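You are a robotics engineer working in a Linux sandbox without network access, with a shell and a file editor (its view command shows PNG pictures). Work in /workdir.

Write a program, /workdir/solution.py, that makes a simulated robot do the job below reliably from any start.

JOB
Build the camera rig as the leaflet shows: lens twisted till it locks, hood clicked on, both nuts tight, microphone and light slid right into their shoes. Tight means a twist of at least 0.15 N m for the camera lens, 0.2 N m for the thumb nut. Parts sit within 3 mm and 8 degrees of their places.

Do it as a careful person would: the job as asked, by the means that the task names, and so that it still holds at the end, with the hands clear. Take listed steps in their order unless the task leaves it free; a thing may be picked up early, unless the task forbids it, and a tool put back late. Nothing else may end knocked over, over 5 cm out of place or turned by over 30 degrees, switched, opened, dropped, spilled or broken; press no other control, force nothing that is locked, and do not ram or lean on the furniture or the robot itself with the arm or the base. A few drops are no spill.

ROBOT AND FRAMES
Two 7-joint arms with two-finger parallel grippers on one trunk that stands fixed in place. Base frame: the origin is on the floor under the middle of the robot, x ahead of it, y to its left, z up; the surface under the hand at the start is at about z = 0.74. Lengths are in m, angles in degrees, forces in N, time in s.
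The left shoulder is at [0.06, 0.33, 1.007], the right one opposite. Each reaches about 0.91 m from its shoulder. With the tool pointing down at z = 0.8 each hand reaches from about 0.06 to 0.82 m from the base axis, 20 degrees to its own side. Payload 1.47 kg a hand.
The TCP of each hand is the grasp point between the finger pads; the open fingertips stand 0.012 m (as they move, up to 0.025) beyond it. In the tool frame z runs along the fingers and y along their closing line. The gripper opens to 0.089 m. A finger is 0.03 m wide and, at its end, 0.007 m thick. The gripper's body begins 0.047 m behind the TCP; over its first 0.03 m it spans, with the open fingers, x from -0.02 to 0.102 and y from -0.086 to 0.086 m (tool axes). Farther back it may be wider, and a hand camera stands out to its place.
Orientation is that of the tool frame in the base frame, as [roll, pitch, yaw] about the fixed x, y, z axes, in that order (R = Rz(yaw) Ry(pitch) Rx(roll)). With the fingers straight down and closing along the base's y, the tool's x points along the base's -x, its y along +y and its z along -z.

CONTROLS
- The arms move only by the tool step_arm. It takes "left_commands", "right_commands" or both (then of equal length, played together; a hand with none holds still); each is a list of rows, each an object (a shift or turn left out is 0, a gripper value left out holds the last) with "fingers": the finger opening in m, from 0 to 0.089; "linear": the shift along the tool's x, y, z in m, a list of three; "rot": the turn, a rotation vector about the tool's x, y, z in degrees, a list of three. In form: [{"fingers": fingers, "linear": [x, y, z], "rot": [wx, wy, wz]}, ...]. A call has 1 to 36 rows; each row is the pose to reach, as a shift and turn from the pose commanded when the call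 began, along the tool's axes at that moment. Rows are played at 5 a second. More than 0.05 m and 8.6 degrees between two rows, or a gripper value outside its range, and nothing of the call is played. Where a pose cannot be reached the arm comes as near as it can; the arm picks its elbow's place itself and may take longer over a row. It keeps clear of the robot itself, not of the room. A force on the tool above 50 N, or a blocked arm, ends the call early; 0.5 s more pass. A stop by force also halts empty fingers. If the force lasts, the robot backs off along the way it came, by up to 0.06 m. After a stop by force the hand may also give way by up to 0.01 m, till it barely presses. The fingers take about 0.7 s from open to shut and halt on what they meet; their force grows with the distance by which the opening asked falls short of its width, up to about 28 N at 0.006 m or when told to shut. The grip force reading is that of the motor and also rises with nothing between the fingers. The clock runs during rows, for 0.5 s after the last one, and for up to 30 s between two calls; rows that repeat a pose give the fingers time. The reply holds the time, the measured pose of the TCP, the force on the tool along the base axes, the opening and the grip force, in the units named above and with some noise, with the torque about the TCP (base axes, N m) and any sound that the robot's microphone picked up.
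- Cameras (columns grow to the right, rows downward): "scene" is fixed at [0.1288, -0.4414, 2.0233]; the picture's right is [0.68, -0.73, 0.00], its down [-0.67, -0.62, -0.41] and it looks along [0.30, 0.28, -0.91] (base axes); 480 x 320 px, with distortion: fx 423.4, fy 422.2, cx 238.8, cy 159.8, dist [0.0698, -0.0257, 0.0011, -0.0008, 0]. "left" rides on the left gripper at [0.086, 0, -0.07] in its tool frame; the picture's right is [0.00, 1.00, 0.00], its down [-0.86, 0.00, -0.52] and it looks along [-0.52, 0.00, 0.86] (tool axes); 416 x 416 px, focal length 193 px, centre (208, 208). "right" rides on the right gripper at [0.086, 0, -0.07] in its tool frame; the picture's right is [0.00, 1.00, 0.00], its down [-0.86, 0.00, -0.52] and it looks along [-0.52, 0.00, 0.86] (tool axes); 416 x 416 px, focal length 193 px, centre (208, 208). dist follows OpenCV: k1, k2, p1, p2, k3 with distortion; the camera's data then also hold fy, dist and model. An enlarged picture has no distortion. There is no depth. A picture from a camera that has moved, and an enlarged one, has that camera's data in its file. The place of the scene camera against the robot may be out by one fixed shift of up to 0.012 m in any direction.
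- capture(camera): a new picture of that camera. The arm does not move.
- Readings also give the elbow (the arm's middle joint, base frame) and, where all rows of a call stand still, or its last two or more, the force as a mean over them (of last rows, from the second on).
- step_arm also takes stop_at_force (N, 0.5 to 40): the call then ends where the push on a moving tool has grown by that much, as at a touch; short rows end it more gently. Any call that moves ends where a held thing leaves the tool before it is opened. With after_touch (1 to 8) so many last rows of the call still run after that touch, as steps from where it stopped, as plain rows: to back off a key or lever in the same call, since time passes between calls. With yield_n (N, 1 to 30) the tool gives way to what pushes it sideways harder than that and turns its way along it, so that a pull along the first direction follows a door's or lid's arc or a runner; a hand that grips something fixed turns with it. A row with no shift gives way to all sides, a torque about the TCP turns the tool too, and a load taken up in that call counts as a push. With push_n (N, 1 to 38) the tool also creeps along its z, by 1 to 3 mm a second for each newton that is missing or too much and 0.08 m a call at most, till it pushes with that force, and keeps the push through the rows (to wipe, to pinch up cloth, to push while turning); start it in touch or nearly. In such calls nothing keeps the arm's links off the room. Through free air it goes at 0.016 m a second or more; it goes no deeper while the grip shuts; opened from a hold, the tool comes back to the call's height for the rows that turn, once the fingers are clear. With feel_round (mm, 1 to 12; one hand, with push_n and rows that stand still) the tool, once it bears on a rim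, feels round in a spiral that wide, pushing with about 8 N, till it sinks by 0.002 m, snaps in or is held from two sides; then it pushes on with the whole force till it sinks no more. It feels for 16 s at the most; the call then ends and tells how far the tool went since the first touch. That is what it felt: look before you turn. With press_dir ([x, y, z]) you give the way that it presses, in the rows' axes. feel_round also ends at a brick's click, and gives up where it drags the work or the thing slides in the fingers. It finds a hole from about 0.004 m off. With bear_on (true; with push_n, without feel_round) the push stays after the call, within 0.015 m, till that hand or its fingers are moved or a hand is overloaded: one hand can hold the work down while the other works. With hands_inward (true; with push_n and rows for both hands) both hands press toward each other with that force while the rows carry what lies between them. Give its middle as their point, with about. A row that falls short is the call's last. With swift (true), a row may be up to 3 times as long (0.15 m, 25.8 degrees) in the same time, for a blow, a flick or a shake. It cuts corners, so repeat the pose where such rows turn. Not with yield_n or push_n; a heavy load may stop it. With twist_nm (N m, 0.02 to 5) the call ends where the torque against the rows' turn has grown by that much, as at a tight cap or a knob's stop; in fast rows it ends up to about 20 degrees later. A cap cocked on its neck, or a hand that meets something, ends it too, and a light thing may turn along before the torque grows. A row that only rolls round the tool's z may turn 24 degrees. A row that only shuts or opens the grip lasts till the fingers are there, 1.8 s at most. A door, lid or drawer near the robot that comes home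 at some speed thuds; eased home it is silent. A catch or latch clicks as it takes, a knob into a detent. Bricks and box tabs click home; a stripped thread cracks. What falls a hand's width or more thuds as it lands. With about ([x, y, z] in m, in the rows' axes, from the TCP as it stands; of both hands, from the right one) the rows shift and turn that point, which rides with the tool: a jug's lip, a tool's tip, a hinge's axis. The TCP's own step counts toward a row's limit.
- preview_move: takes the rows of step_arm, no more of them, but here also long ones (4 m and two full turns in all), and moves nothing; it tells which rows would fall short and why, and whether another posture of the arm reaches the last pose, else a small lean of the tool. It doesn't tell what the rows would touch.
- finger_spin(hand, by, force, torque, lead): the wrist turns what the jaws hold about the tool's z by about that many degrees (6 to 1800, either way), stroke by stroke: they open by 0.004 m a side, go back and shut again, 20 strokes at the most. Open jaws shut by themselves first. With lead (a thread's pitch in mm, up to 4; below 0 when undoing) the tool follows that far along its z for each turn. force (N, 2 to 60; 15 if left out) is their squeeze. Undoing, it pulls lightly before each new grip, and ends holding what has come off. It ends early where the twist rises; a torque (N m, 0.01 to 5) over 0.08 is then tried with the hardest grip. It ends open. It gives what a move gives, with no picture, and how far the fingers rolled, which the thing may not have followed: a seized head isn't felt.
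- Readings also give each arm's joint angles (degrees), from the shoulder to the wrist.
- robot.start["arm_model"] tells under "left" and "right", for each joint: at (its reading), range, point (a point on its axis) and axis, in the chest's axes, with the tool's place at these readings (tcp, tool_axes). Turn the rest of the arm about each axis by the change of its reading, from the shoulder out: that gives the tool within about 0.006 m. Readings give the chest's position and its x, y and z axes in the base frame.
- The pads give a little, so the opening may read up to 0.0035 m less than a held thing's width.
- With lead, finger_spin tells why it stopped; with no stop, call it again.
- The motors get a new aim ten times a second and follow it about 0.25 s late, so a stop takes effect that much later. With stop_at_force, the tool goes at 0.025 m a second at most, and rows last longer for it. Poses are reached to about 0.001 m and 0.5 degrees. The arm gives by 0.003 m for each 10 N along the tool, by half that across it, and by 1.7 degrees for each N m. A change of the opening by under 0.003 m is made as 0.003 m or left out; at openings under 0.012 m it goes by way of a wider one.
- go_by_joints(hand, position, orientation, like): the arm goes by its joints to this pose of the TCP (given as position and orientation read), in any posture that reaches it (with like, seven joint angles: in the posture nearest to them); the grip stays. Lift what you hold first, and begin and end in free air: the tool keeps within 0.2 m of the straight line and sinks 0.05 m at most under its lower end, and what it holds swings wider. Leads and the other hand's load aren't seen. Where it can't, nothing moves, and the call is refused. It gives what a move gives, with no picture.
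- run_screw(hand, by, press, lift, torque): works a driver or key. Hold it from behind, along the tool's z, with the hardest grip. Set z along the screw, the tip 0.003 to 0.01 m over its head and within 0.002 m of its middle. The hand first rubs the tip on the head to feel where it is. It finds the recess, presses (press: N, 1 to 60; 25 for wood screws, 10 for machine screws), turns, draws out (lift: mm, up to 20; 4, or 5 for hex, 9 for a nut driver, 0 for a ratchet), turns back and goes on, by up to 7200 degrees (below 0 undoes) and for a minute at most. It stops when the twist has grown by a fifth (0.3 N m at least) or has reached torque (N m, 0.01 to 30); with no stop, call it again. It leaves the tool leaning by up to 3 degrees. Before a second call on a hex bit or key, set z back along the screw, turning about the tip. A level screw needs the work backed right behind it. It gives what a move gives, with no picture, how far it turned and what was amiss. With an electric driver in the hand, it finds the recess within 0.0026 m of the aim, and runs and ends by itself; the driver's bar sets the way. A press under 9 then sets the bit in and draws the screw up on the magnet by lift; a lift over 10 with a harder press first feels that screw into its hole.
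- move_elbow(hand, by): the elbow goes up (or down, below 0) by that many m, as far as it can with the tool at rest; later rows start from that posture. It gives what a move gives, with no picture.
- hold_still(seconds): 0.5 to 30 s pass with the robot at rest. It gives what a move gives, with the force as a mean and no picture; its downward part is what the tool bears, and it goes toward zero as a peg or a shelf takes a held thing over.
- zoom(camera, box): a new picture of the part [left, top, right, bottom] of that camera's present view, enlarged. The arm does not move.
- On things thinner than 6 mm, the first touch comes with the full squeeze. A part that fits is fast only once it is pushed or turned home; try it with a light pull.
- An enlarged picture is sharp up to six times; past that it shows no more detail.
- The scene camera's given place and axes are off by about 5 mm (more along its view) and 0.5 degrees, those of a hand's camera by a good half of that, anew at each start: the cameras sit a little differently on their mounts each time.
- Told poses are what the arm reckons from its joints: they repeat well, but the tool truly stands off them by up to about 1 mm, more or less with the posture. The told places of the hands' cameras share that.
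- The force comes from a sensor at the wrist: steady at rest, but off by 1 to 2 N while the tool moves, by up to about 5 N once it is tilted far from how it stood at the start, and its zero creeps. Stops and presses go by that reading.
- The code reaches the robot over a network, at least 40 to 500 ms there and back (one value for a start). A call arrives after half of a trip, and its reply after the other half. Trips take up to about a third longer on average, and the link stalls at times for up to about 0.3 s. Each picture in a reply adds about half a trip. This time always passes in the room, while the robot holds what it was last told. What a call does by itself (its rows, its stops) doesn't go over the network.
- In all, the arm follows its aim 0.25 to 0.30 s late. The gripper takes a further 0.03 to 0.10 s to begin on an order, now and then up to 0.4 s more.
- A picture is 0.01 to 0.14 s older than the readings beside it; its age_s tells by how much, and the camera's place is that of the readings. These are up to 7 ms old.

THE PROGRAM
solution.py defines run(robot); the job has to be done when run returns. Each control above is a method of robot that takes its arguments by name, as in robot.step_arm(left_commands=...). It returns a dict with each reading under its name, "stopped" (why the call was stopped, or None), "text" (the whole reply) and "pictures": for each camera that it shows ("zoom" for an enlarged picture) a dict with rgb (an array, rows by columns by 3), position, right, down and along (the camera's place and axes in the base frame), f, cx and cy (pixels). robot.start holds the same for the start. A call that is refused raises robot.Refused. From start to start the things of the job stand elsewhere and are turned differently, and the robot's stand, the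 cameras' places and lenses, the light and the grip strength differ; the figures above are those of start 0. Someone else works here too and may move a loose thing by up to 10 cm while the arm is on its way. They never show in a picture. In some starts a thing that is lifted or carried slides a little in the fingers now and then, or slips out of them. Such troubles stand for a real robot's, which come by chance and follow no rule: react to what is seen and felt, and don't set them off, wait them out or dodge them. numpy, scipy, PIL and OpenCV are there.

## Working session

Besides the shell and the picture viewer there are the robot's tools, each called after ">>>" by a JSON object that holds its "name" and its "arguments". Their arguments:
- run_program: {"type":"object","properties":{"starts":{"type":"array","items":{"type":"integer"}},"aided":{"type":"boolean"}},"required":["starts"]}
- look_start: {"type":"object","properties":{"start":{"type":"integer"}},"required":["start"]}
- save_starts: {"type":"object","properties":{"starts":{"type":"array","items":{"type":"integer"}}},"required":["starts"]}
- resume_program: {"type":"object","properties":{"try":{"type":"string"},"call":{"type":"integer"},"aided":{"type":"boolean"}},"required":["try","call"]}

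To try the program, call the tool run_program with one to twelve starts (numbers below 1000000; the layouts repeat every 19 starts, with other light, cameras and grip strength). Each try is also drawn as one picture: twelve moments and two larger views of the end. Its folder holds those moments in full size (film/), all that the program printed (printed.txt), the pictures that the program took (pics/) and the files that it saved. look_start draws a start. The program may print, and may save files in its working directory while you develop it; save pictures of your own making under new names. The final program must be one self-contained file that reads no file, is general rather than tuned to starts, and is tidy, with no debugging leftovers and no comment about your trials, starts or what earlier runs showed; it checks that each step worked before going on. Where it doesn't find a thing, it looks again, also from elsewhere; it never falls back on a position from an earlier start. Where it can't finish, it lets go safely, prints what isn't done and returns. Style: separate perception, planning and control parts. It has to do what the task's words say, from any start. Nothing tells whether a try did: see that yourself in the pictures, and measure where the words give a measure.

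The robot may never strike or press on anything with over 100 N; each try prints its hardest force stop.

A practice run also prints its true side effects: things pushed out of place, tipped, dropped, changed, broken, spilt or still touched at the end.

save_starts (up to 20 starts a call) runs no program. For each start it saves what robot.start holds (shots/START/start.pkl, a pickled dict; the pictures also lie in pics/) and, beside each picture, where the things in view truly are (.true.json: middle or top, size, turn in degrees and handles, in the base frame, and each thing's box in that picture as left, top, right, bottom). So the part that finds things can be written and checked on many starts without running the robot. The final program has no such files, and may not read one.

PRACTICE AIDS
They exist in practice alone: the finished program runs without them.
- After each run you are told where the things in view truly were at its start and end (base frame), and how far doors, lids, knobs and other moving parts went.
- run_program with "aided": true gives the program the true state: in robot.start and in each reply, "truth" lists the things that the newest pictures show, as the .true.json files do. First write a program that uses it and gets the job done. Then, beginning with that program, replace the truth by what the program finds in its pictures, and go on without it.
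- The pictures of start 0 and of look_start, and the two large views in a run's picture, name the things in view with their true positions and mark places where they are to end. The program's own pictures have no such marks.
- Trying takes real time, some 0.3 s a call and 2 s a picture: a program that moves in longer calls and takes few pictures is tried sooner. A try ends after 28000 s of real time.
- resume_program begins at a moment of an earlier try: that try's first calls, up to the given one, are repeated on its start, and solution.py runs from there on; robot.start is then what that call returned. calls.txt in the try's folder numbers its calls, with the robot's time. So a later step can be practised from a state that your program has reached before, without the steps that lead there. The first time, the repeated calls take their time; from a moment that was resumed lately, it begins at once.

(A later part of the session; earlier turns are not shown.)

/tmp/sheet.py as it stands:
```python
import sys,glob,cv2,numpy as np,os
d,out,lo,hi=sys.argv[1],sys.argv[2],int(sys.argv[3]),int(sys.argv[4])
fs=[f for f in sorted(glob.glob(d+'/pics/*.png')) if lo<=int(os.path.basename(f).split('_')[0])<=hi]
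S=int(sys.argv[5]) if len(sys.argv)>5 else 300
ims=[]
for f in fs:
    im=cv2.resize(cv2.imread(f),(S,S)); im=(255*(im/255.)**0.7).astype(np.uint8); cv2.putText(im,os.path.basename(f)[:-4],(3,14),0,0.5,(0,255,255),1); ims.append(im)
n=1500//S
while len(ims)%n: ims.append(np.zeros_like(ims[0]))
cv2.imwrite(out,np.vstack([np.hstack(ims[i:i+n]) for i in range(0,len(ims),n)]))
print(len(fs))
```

View /tmp/a.png

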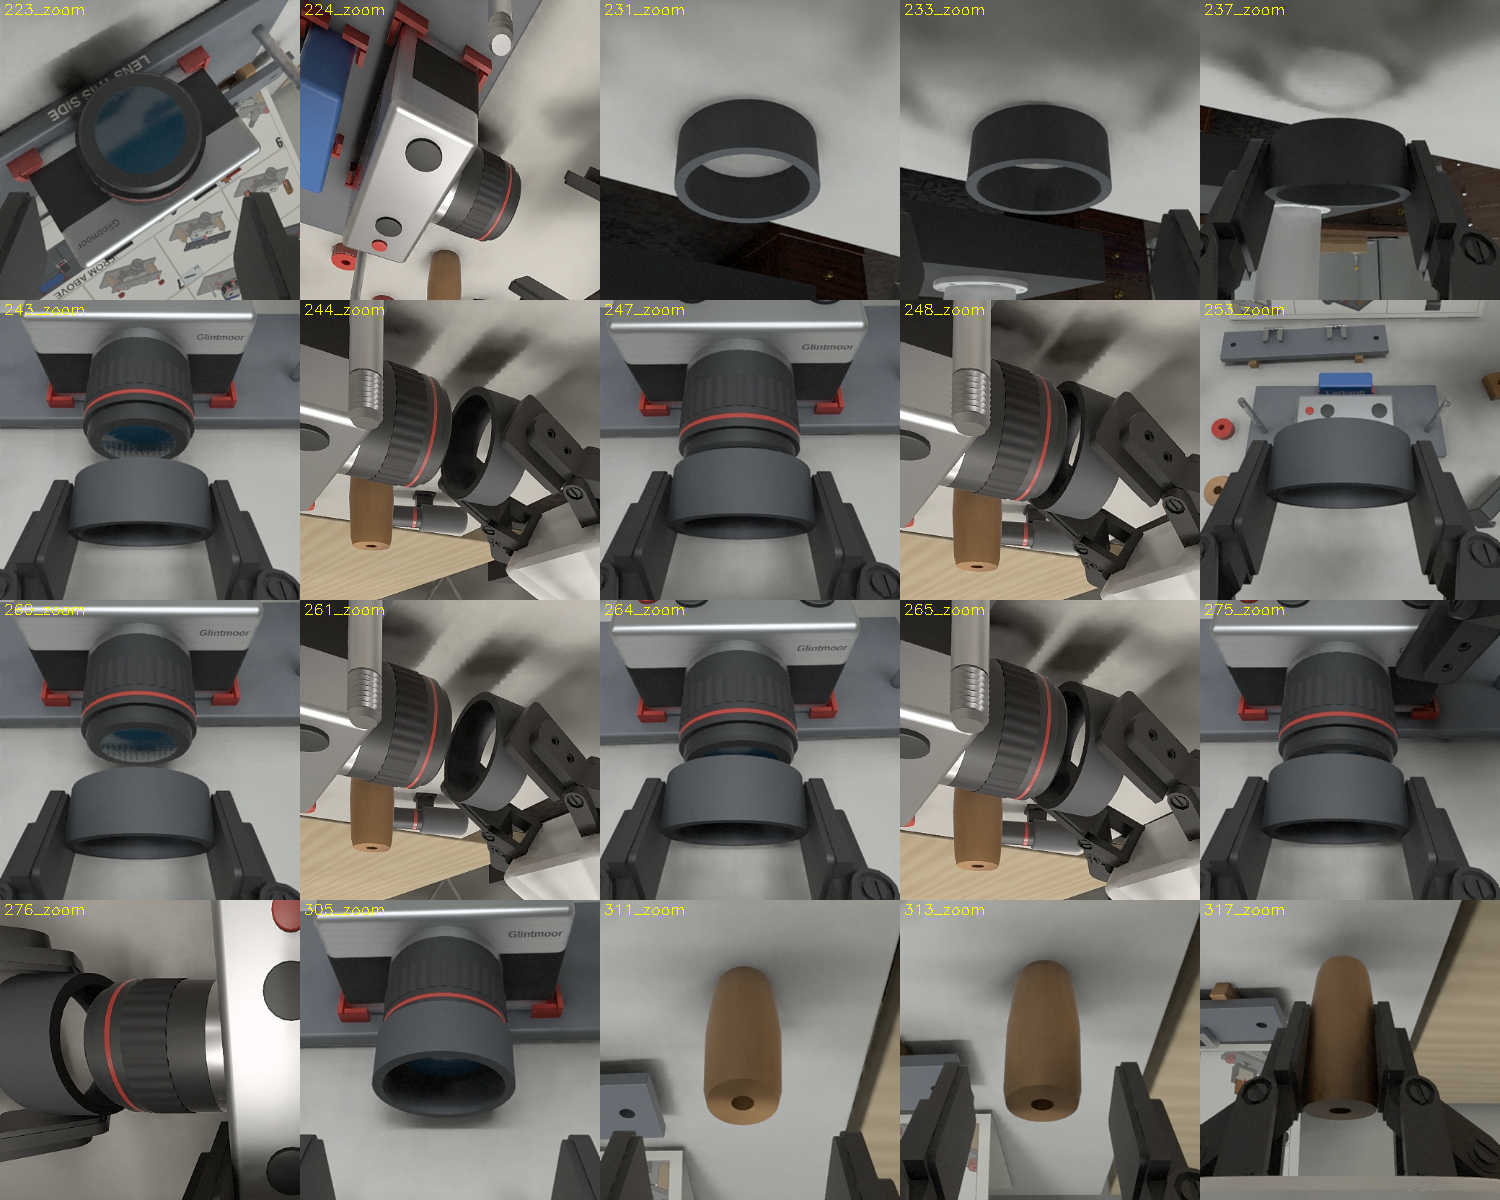

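View /tmp/b.png

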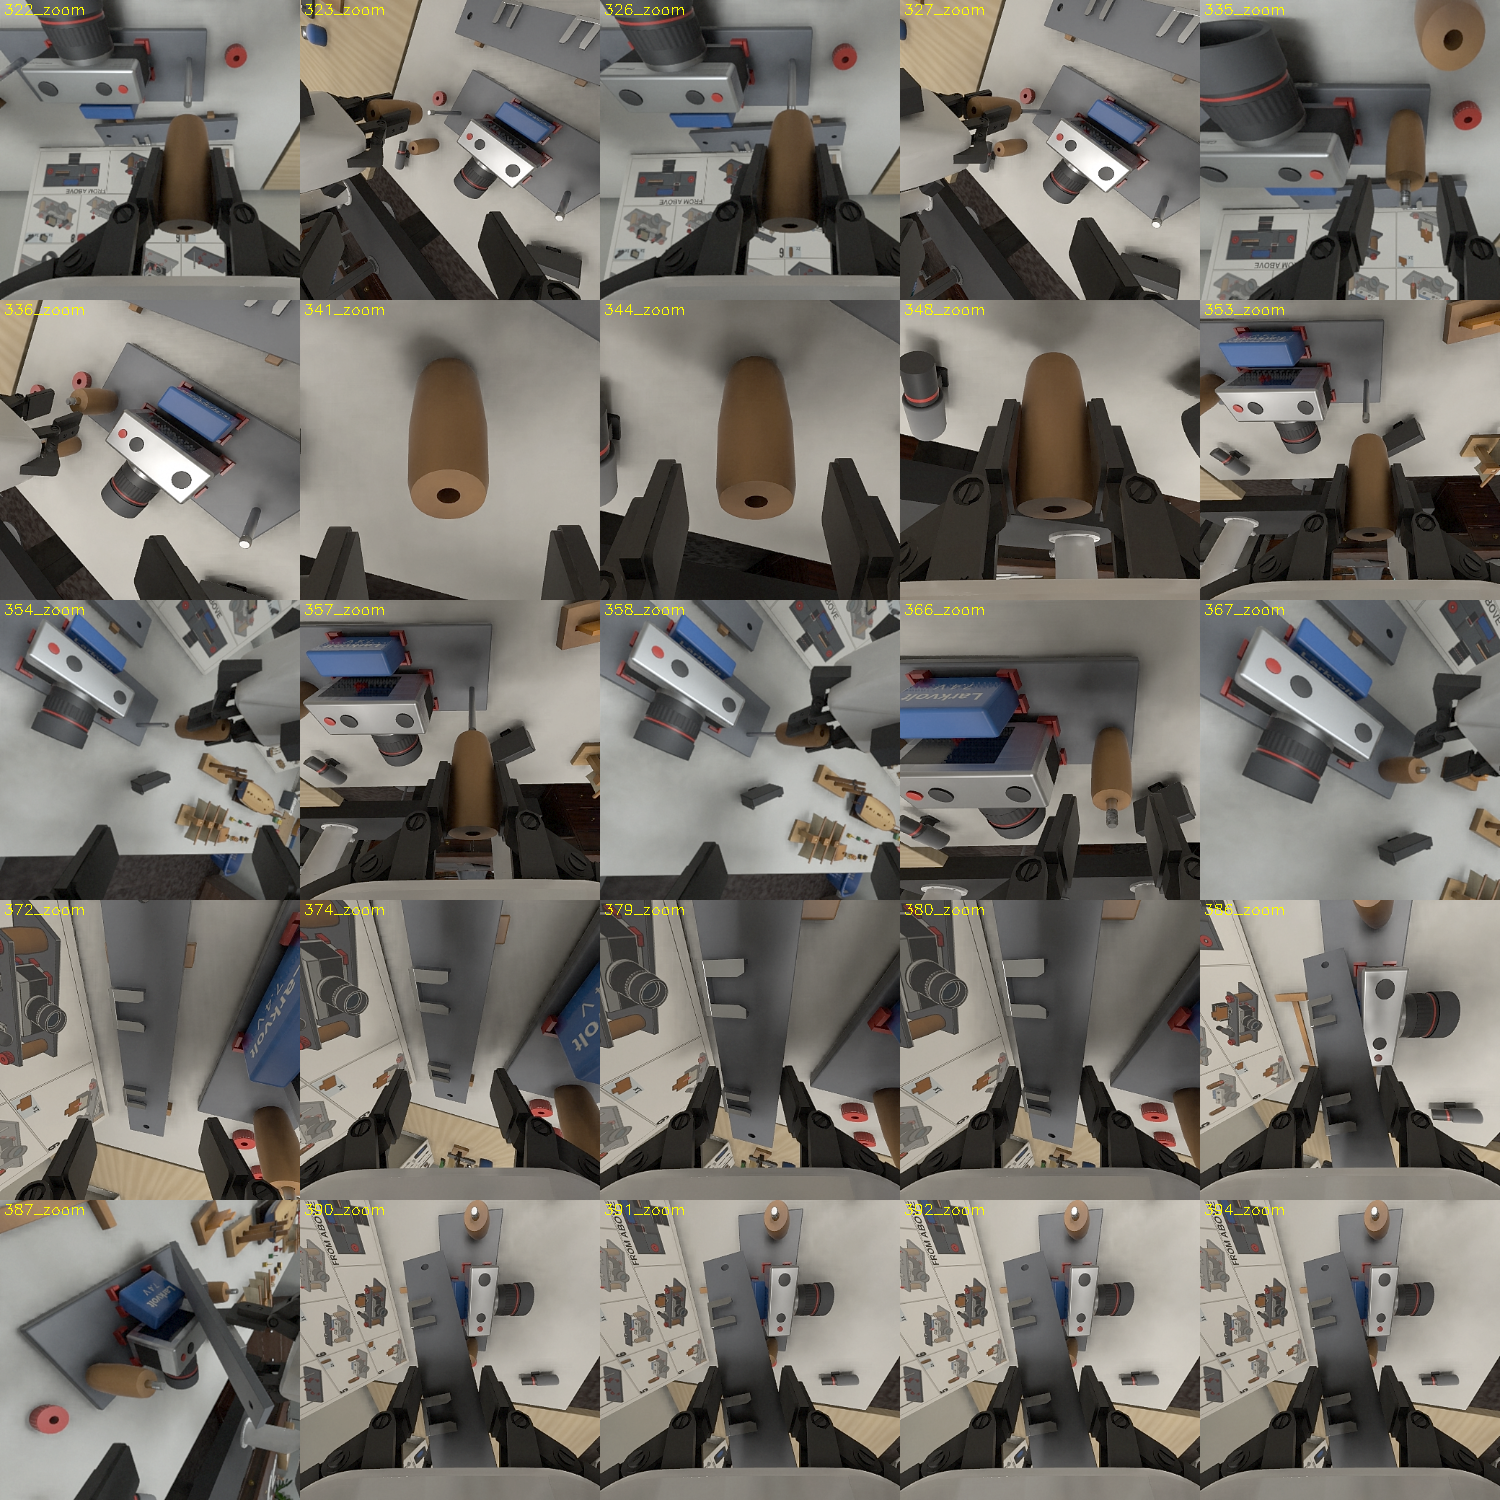

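```bash
cd /workdir; python3 /tmp/sheet.py runs/062_start241 /tmp/a.png 367 390 500; python3 /tmp/sheet.py runs/062_start247 /tmp/b.png 626 700 500; cat dev/rp.py; cat runs/062_start241/pics/379_zoom.json; echo; cat runs/062_start241/pics/386_zoom.json; echo; grep -n "def low_ways" -A32 src/45_plan.py; grep -n "def spots" -A32 src/45_plan.py;  grep -n "def stopover" -A32 src/45_plan.py; grep -n "def can_follow" -A14 src/60_arms.py; grep -n "def glide" -A22 src/60_arms.py; grep -n -i "bar" src/15_things.py src/45_plan.py | head -20
```

```text
8
6
import sys,json,glob,time
sys.path.insert(0,'/workdir')
from lib import *
from PIL import Image
np.set_printoptions(precision=2,suppress=True,linewidth=200)
def pic(run,i):
    f=glob.glob(f'/workdir/runs/{run}/pics/{i:03d}_*.png') if isinstance(i,int) else [f'/workdir/runs/{run}/pics/{i}.png']
    d=json.load(open(f[0][:-3]+'json')); d['rgb']=np.asarray(Image.open(f[0]).convert('RGB')); return d
def setup(run):
    W=World(); E=Eyes.__new__(Eyes); E.world=W
    for h in W.hands:
        p=pic(run,'000_'+h.name)
        cam=pose(np.column_stack([[0,1,0],unit([-0.857,0,-0.515]),unit([-0.515,0,0.857])]),(0.086,0,-0.07))
        h.mount=cam; h.tint=np.median(p['rgb'][-30:-5,130:-130],(0,1))+8; h.gap=0.088; h.pose=shift(0.33,0.42*h.side,1.1)@turn(EZ,180)@DOWN
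    return W,E
def view(W,run,i,side,other=None):
    h=W.hands[side=='r']; p=pic(run,i); at=camera_pose(p)@inverse(h.mount)
    g=[(gripper_shape(0.08),at)]
    if other: g.append((gripper_shape(0.08),camera_pose(pic(run,other))@inverse(h.mount)))
    return View(p,h,g)
def over(views,W,name='m'):
    ims=[]
    for v in views:
        im=cv2.resize((255*(v.rgb/255.)**0.75).astype(np.uint8),None,fx=1.5,fy=1.5,interpolation=cv2.INTER_CUBIC)
        for k,t in enumerate(W.known()):
            at=inverse(v.camera)@t.pose
            o=Outline(v,t.shape,lambda x:at,None,[(sh,inverse(v.camera)@w) for sh,w in v.grippers+[(u.shape,u.pose) for u in W.known() if u is not t]]); o.trace(0)
            for p in o.pixels(0): cv2.circle(im,tuple(int(a) for a in ((p+0.5)*1.5-0.5)*16),12,[(0,255,0),(255,0,255),(0,255,255),(255,255,0)][k%4],-1,cv2.LINE_AA,4)
        ims.append(im)
    cv2.imwrite(f'/workdir/pics/{name}.png',np.hstack(ims)[...,::-1])
if __name__=='__main__':
    run='059_start213'; W,E=setup(run)
    W.base.put(flat_pose(0.619,-0.126,-87))
    vs=[view(W,run,i,'r') for i in (34,36,39,42,44)]+[view(W,run,i,'l') for i in (48,51,53,56,58)]
    for v in vs: print(v.told[:3,3])
{"position": [0.78, -0.1293, 0.8518], "right": [-0.9637, -0.0543, -0.2613], "down": [-0.2263, 0.6854, 0.6921], "along": [0.1415, 0.7262, -0.6728], "f": 193.0, "cx": 208.0, "cy": 208.0, "age_s": 0.029}
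{"position": [0.6323, -0.1739, 0.9712], "right": [-0.9668, 0.0331, -0.2535], "down": [-0.1056, 0.8515, 0.5136], "along": [0.2329, 0.5233, -0.8197], "f": 193.0, "cx": 208.0, "cy": 208.0, "age_s": 0.045}
224:    def low_ways(self, hand, target):
225-        """Straight ways that take a laden hand to a pose just over the things, turning it one way or the other."""
226-        load, points, start = self.world.load(hand), self.obstacles(), hand.aim
227-        tree = cKDTree(points)
228-
229-        def is_free(tool):
230-            from_ends = min(np.linalg.norm((tool - end)[:2, 3]) for end in (start, target))
231-            return (self.load_room(load, tool @ load.local, tree) > min(0.006 + 0.6 * from_ends, 0.025)
232-                    and clearance(tool, hand.gap, points) > min(0.4 * from_ends - 0.001, 0.012))
233-
234-        for detour in (0, 180) if difference(start, target)[1] > 100 else (0,):
235-            for lifts in sorted(itertools.product(np.arange(0, 0.15, 0.02), repeat=2), key=sum):
236-                a, b = raised(start, lifts[0]), raised(target, lifts[1])
237-                middle = blend(a, b, 0.5)
238-                way = [a, turn_about(middle[:3, 3], EZ, detour) @ middle, b, target]
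239-                if all(map(is_free, in_between(way, 0.012, 6)[1:])):
240-                    yield way
241-                    break
242-
243-    # ---- taking and placing
244-
245-    def rate(self, hand, tools, gap, points):
246-        """The cost of standing at some poses: awkward postures, little room, a tilted tool, failures there."""
247-        if max(tool[2, 2] for tool in tools) > -0.05:
248-            return np.inf
249-        room = 0.02
250-        for tool in tools:
251-            room = min(room, clearance(tool, gap, points))
252-            if room < 0:
253-                return np.inf
254-        failures = sum(h is hand and np.all(np.less(difference(bad, tool), (0.02, 20)))
255-                       for h, bad in self.shunned for tool in (tools[0], tools[-1]))
256-        return (max(self.ease(hand, tool) for tool in tools) + max(1 - room / 0.006, 0)
448:    def spots(self, thing):
449-        """Free places on the table to stand a thing, the handiest first; failing those, where it was taken."""
450-        base, bare = self.world.base, self.world.bare
451-        reserved = self.reserved[self.reserved[:, 2] < TABLE_Z + np.ptp(thing.kind.cloud[:, 2]) + 0.01]
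452-        taken = cKDTree(np.vstack([self.obstacles(thing), self.front_zone(), reserved])[:, :2])
453-        radius = np.linalg.norm((thing.kind.cloud - thing.kind.middle)[:, :2], axis=1).max()
454-        places = bare[::11]
455-        places = places[places[:, 0] < base.pose[0, 3] + 0.05]
456-        room = np.minimum(taken.query(places)[0] - radius, 0.05)
457-        rim = radius * np.array([(np.cos(a), np.sin(a)) for a in np.linspace(0, 2 * np.pi, 8, endpoint=False)])
458-        good = (room > 0.012) & (cKDTree(bare).query(places[:, None] + rim)[0].max(1) < 0.003)
459-        if thing.carrier is None and thing.pose[2, 2] > 0.9:
460-            good &= np.linalg.norm(places - thing.middle()[:2], axis=1) > 0.04
461-        costs = np.linalg.norm(places - (0.45, base.pose[1, 3] / 2), axis=1) - 6 * room
462-        if not self.world.things["hood"].done:
463-            costs += 0.3 * (cKDTree(self.front_zone(0.3)[:, :2]).query(places)[0] < radius + 0.02)
464-        chosen = []
465-        for place in places[good][np.argsort(costs[good])]:
466-            if all(np.linalg.norm(place - c) > 0.05 for c in chosen):
467-                chosen.append(place)
468-        return chosen[:8] if chosen or not thing.carrier else [thing.last_seen[:2]]
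469-
470-    def stopover(self, thing, onward=None):
471-        """A site on the table for a thing and the plan to get it there; from there it can go onward.
472-
473-        With no onward site and no proper way to stand it, it is let go on the table in the attitude that it has.
474-        """
475-        holds, kind, spots = self.holds(thing), thing.kind, self.spots(thing)
476-        choices = list(itertools.product(((self.direct, 32), (self.relayed, 8)), kind.stands(thing.pose)))
477-        as_it_is = (self.direct, 32), (kind.lying(pose(thing.pose[:3, :3])), np.eye(4))
478-        for (way, count), (rest, lean) in choices + ([] if onward else [as_it_is]):
479-            yaws = [0] if kind.round and abs((rest @ lean)[2, 2]) > 0.99 else [-90, 90, 0, 180]
480-            sites = [table_site(flat_pose(*spot, yaw) @ shift(*-apply(rest, kind.middle)[:2]) @ rest, lean)
470:    def stopover(self, thing, onward=None):
471-        """A site on the table for a thing and the plan to get it there; from there it can go onward.
472-
473-        With no onward site and no proper way to stand it, it is let go on the table in the attitude that it has.
474-        """
475-        holds, kind, spots = self.holds(thing), thing.kind, self.spots(thing)
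476-        choices = list(itertools.product(((self.direct, 32), (self.relayed, 8)), kind.stands(thing.pose)))
477-        as_it_is = (self.direct, 32), (kind.lying(pose(thing.pose[:3, :3])), np.eye(4))
478-        for (way, count), (rest, lean) in choices + ([] if onward else [as_it_is]):
479-            yaws = [0] if kind.round and abs((rest @ lean)[2, 2]) > 0.99 else [-90, 90, 0, 180]
480-            sites = [table_site(flat_pose(*spot, yaw) @ shift(*-apply(rest, kind.middle)[:2]) @ rest, lean)
481-                     for spot in spots for yaw in yaws]
482-            plans = ((site, plan) for site in sites[:count] if (plan := way(thing, holds, site)))
483-            for site, plan in itertools.islice(plans, 12):
484-                if not onward or self.transfer(thing, onward, site.seat):
485-                    return site, plan
486-        return None
487-
488-    def draws(self, thing):
489-        """Level steps that take a thing away from the others without running into any, the roomiest first."""
490-        cloud, taken, bare = thing.cloud() + 0.004 * EZ, cKDTree(self.obstacles(thing)), cKDTree(self.world.bare)
491-        options = []
492-        for heading, length in itertools.product(range(0, 360, 30), (0.03, 0.06)):
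493-            step = length * turn(EZ, heading)[:3, 0]
494-            rooms = np.array([np.minimum(taken.query(cloud + s * step)[0], 0.1) for s in np.linspace(0, 1, 13)])
495-            touching = np.sum(rooms < 0.003, axis=1)
496-            if (touching.max() < 1.3 * touching[0] + 3 and rooms[-1].mean() > rooms[0].mean()
497-                    and bare.query((cloud + step)[:, :2])[0].max() < 0.005):
498-                options.append((rooms[-1].min() + rooms[-1].mean(), step))
499-        return [step for _, step in sorted(options, key=lambda o: -o[0])]
500-
501-    def dragging(self, thing):
502-        """A reach for shut fingers onto the top of a thing, and a step by which they can draw it into the open."""
46:    def can_follow(self, hand, poses):
47-        """Whether the arm, from its present posture, reaches all along a way."""
48-        with contextlib.suppress(self.robot.Refused):
49-            reply = self.robot.preview_move(**{hand.name + "_commands": self.rows(hand, poses)})
50-            return "every row is in reach" in reply["text"]
51-        return False
52-
53-    def play(self, hand, poses, fingers=None, **options):
54-        """Plays one row for each pose; gives why the call stopped, or None."""
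55-        start, rows = hand.aim, self.rows(hand, poses)
56-        if fingers is not None:
57-            rows[0]["fingers"] = float(fingers)
58-        stopped = self.call("step_arm", **{hand.name + "_commands": rows}, **options)
59-        if stopped and "row's line" in stopped:
60-            line = [blend(a, b, s) for a, b in zip([start] + poses, poses) for s in np.linspace(0, 1, 9)]
81:    def glide(self, hand, poses, **options):
82-        """A move through free air, which has to arrive."""
83-        stopped = self.follow(hand, poses, **options)
84-        if not stopped and np.any(np.greater(difference(hand.pose, poses[-1]), (2 * MM, 1))):
85-            hand.aim = hand.pose
86-            stopped = self.follow(hand, poses[-1:], **options)
87-        distance, angle = difference(hand.pose, poses[-1])
88-        if stopped or distance > 4 * MM or angle > 3:
89-            hand.aim = hand.pose
90-            raise Trouble(f"the {hand.name} hand did not get to its pose ({stopped or 'it fell short'})")
91-
92-    def settle(self, hand, target):
93-        """Goes to a pose close by as exactly as the arm can."""
94-        aim = target
95-        for _ in range(3):
96-            self.play(hand, [aim] * 2)
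97-            distance, angle = difference(hand.pose, target)
98-            if distance < 0.5 * MM and angle < 0.3:
99-                return
100-            aim = aim @ blend(np.eye(4), inverse(hand.pose) @ target, 0.7)
101-
102-    def touch(self, hand, target, force, stride=0.004, **options):
103-        """Goes toward a pose till the push has grown by the force; tells whether it touched."""
src/15_things.py:53:def bar_shape():
src/15_things.py:172:        """The ways to set it on the bare table, the best first, as a rest and a lean on that to let go in."""
src/15_things.py:208:        "bar": Kind(bar_shape(), [Pinch((0, 0, 4.5), EY, 50, (2.5,), 2)]
src/15_things.py:329:    """All that is known: hands, parts, points on other things (clutter) and points of bare table.
src/15_things.py:337:        self.clutter, self.bare = np.zeros((0, 3)), np.zeros((0, 2))
src/15_things.py:347:                ("bar", "base", shift(0, -0.0175, 0.087), 18 * EZ),
src/15_things.py:350:                ("microphone", "bar", shift(-0.048, 0.0071, 0.009), -17 * EY),
src/15_things.py:351:                ("light", "bar", shift(0.048, 0.0107, 0.009), -17 * EY),
src/15_things.py:367:        held_by = {"lens": "lens", "hood": "hood", "camera": "bar", "grip": "bar", "bar": "left nut", "nut": "bar"}
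src/45_plan.py:113:            "grip": along(EZ, 125, 99, 0), "bar": along(EZ, 50, 25, 0), "nut": along(EZ, 50, 36, 0),
src/45_plan.py:362:        barred = set()
src/45_plan.py:364:            if barred & {(giver, given), (taken, taker)}:
src/45_plan.py:376:                barred.add((giver, given) if meeting else (taken, taker))
src/45_plan.py:400:        """The loose parts that keep a thing from being brought to a site; the way that they bar is reserved."""
src/45_plan.py:450:        base, bare = self.world.base, self.world.bare
src/45_plan.py:454:        places = bare[::11]
src/45_plan.py:458:        good = (room > 0.012) & (cKDTree(bare).query(places[:, None] + rim)[0].max(1) < 0.003)
src/45_plan.py:490:        cloud, taken, bare = thing.cloud() + 0.004 * EZ, cKDTree(self.obstacles(thing)), cKDTree(self.world.bare)
src/45_plan.py:497:                    and bare.query((cloud + step)[:, :2])[0].max() < 0.005):
```

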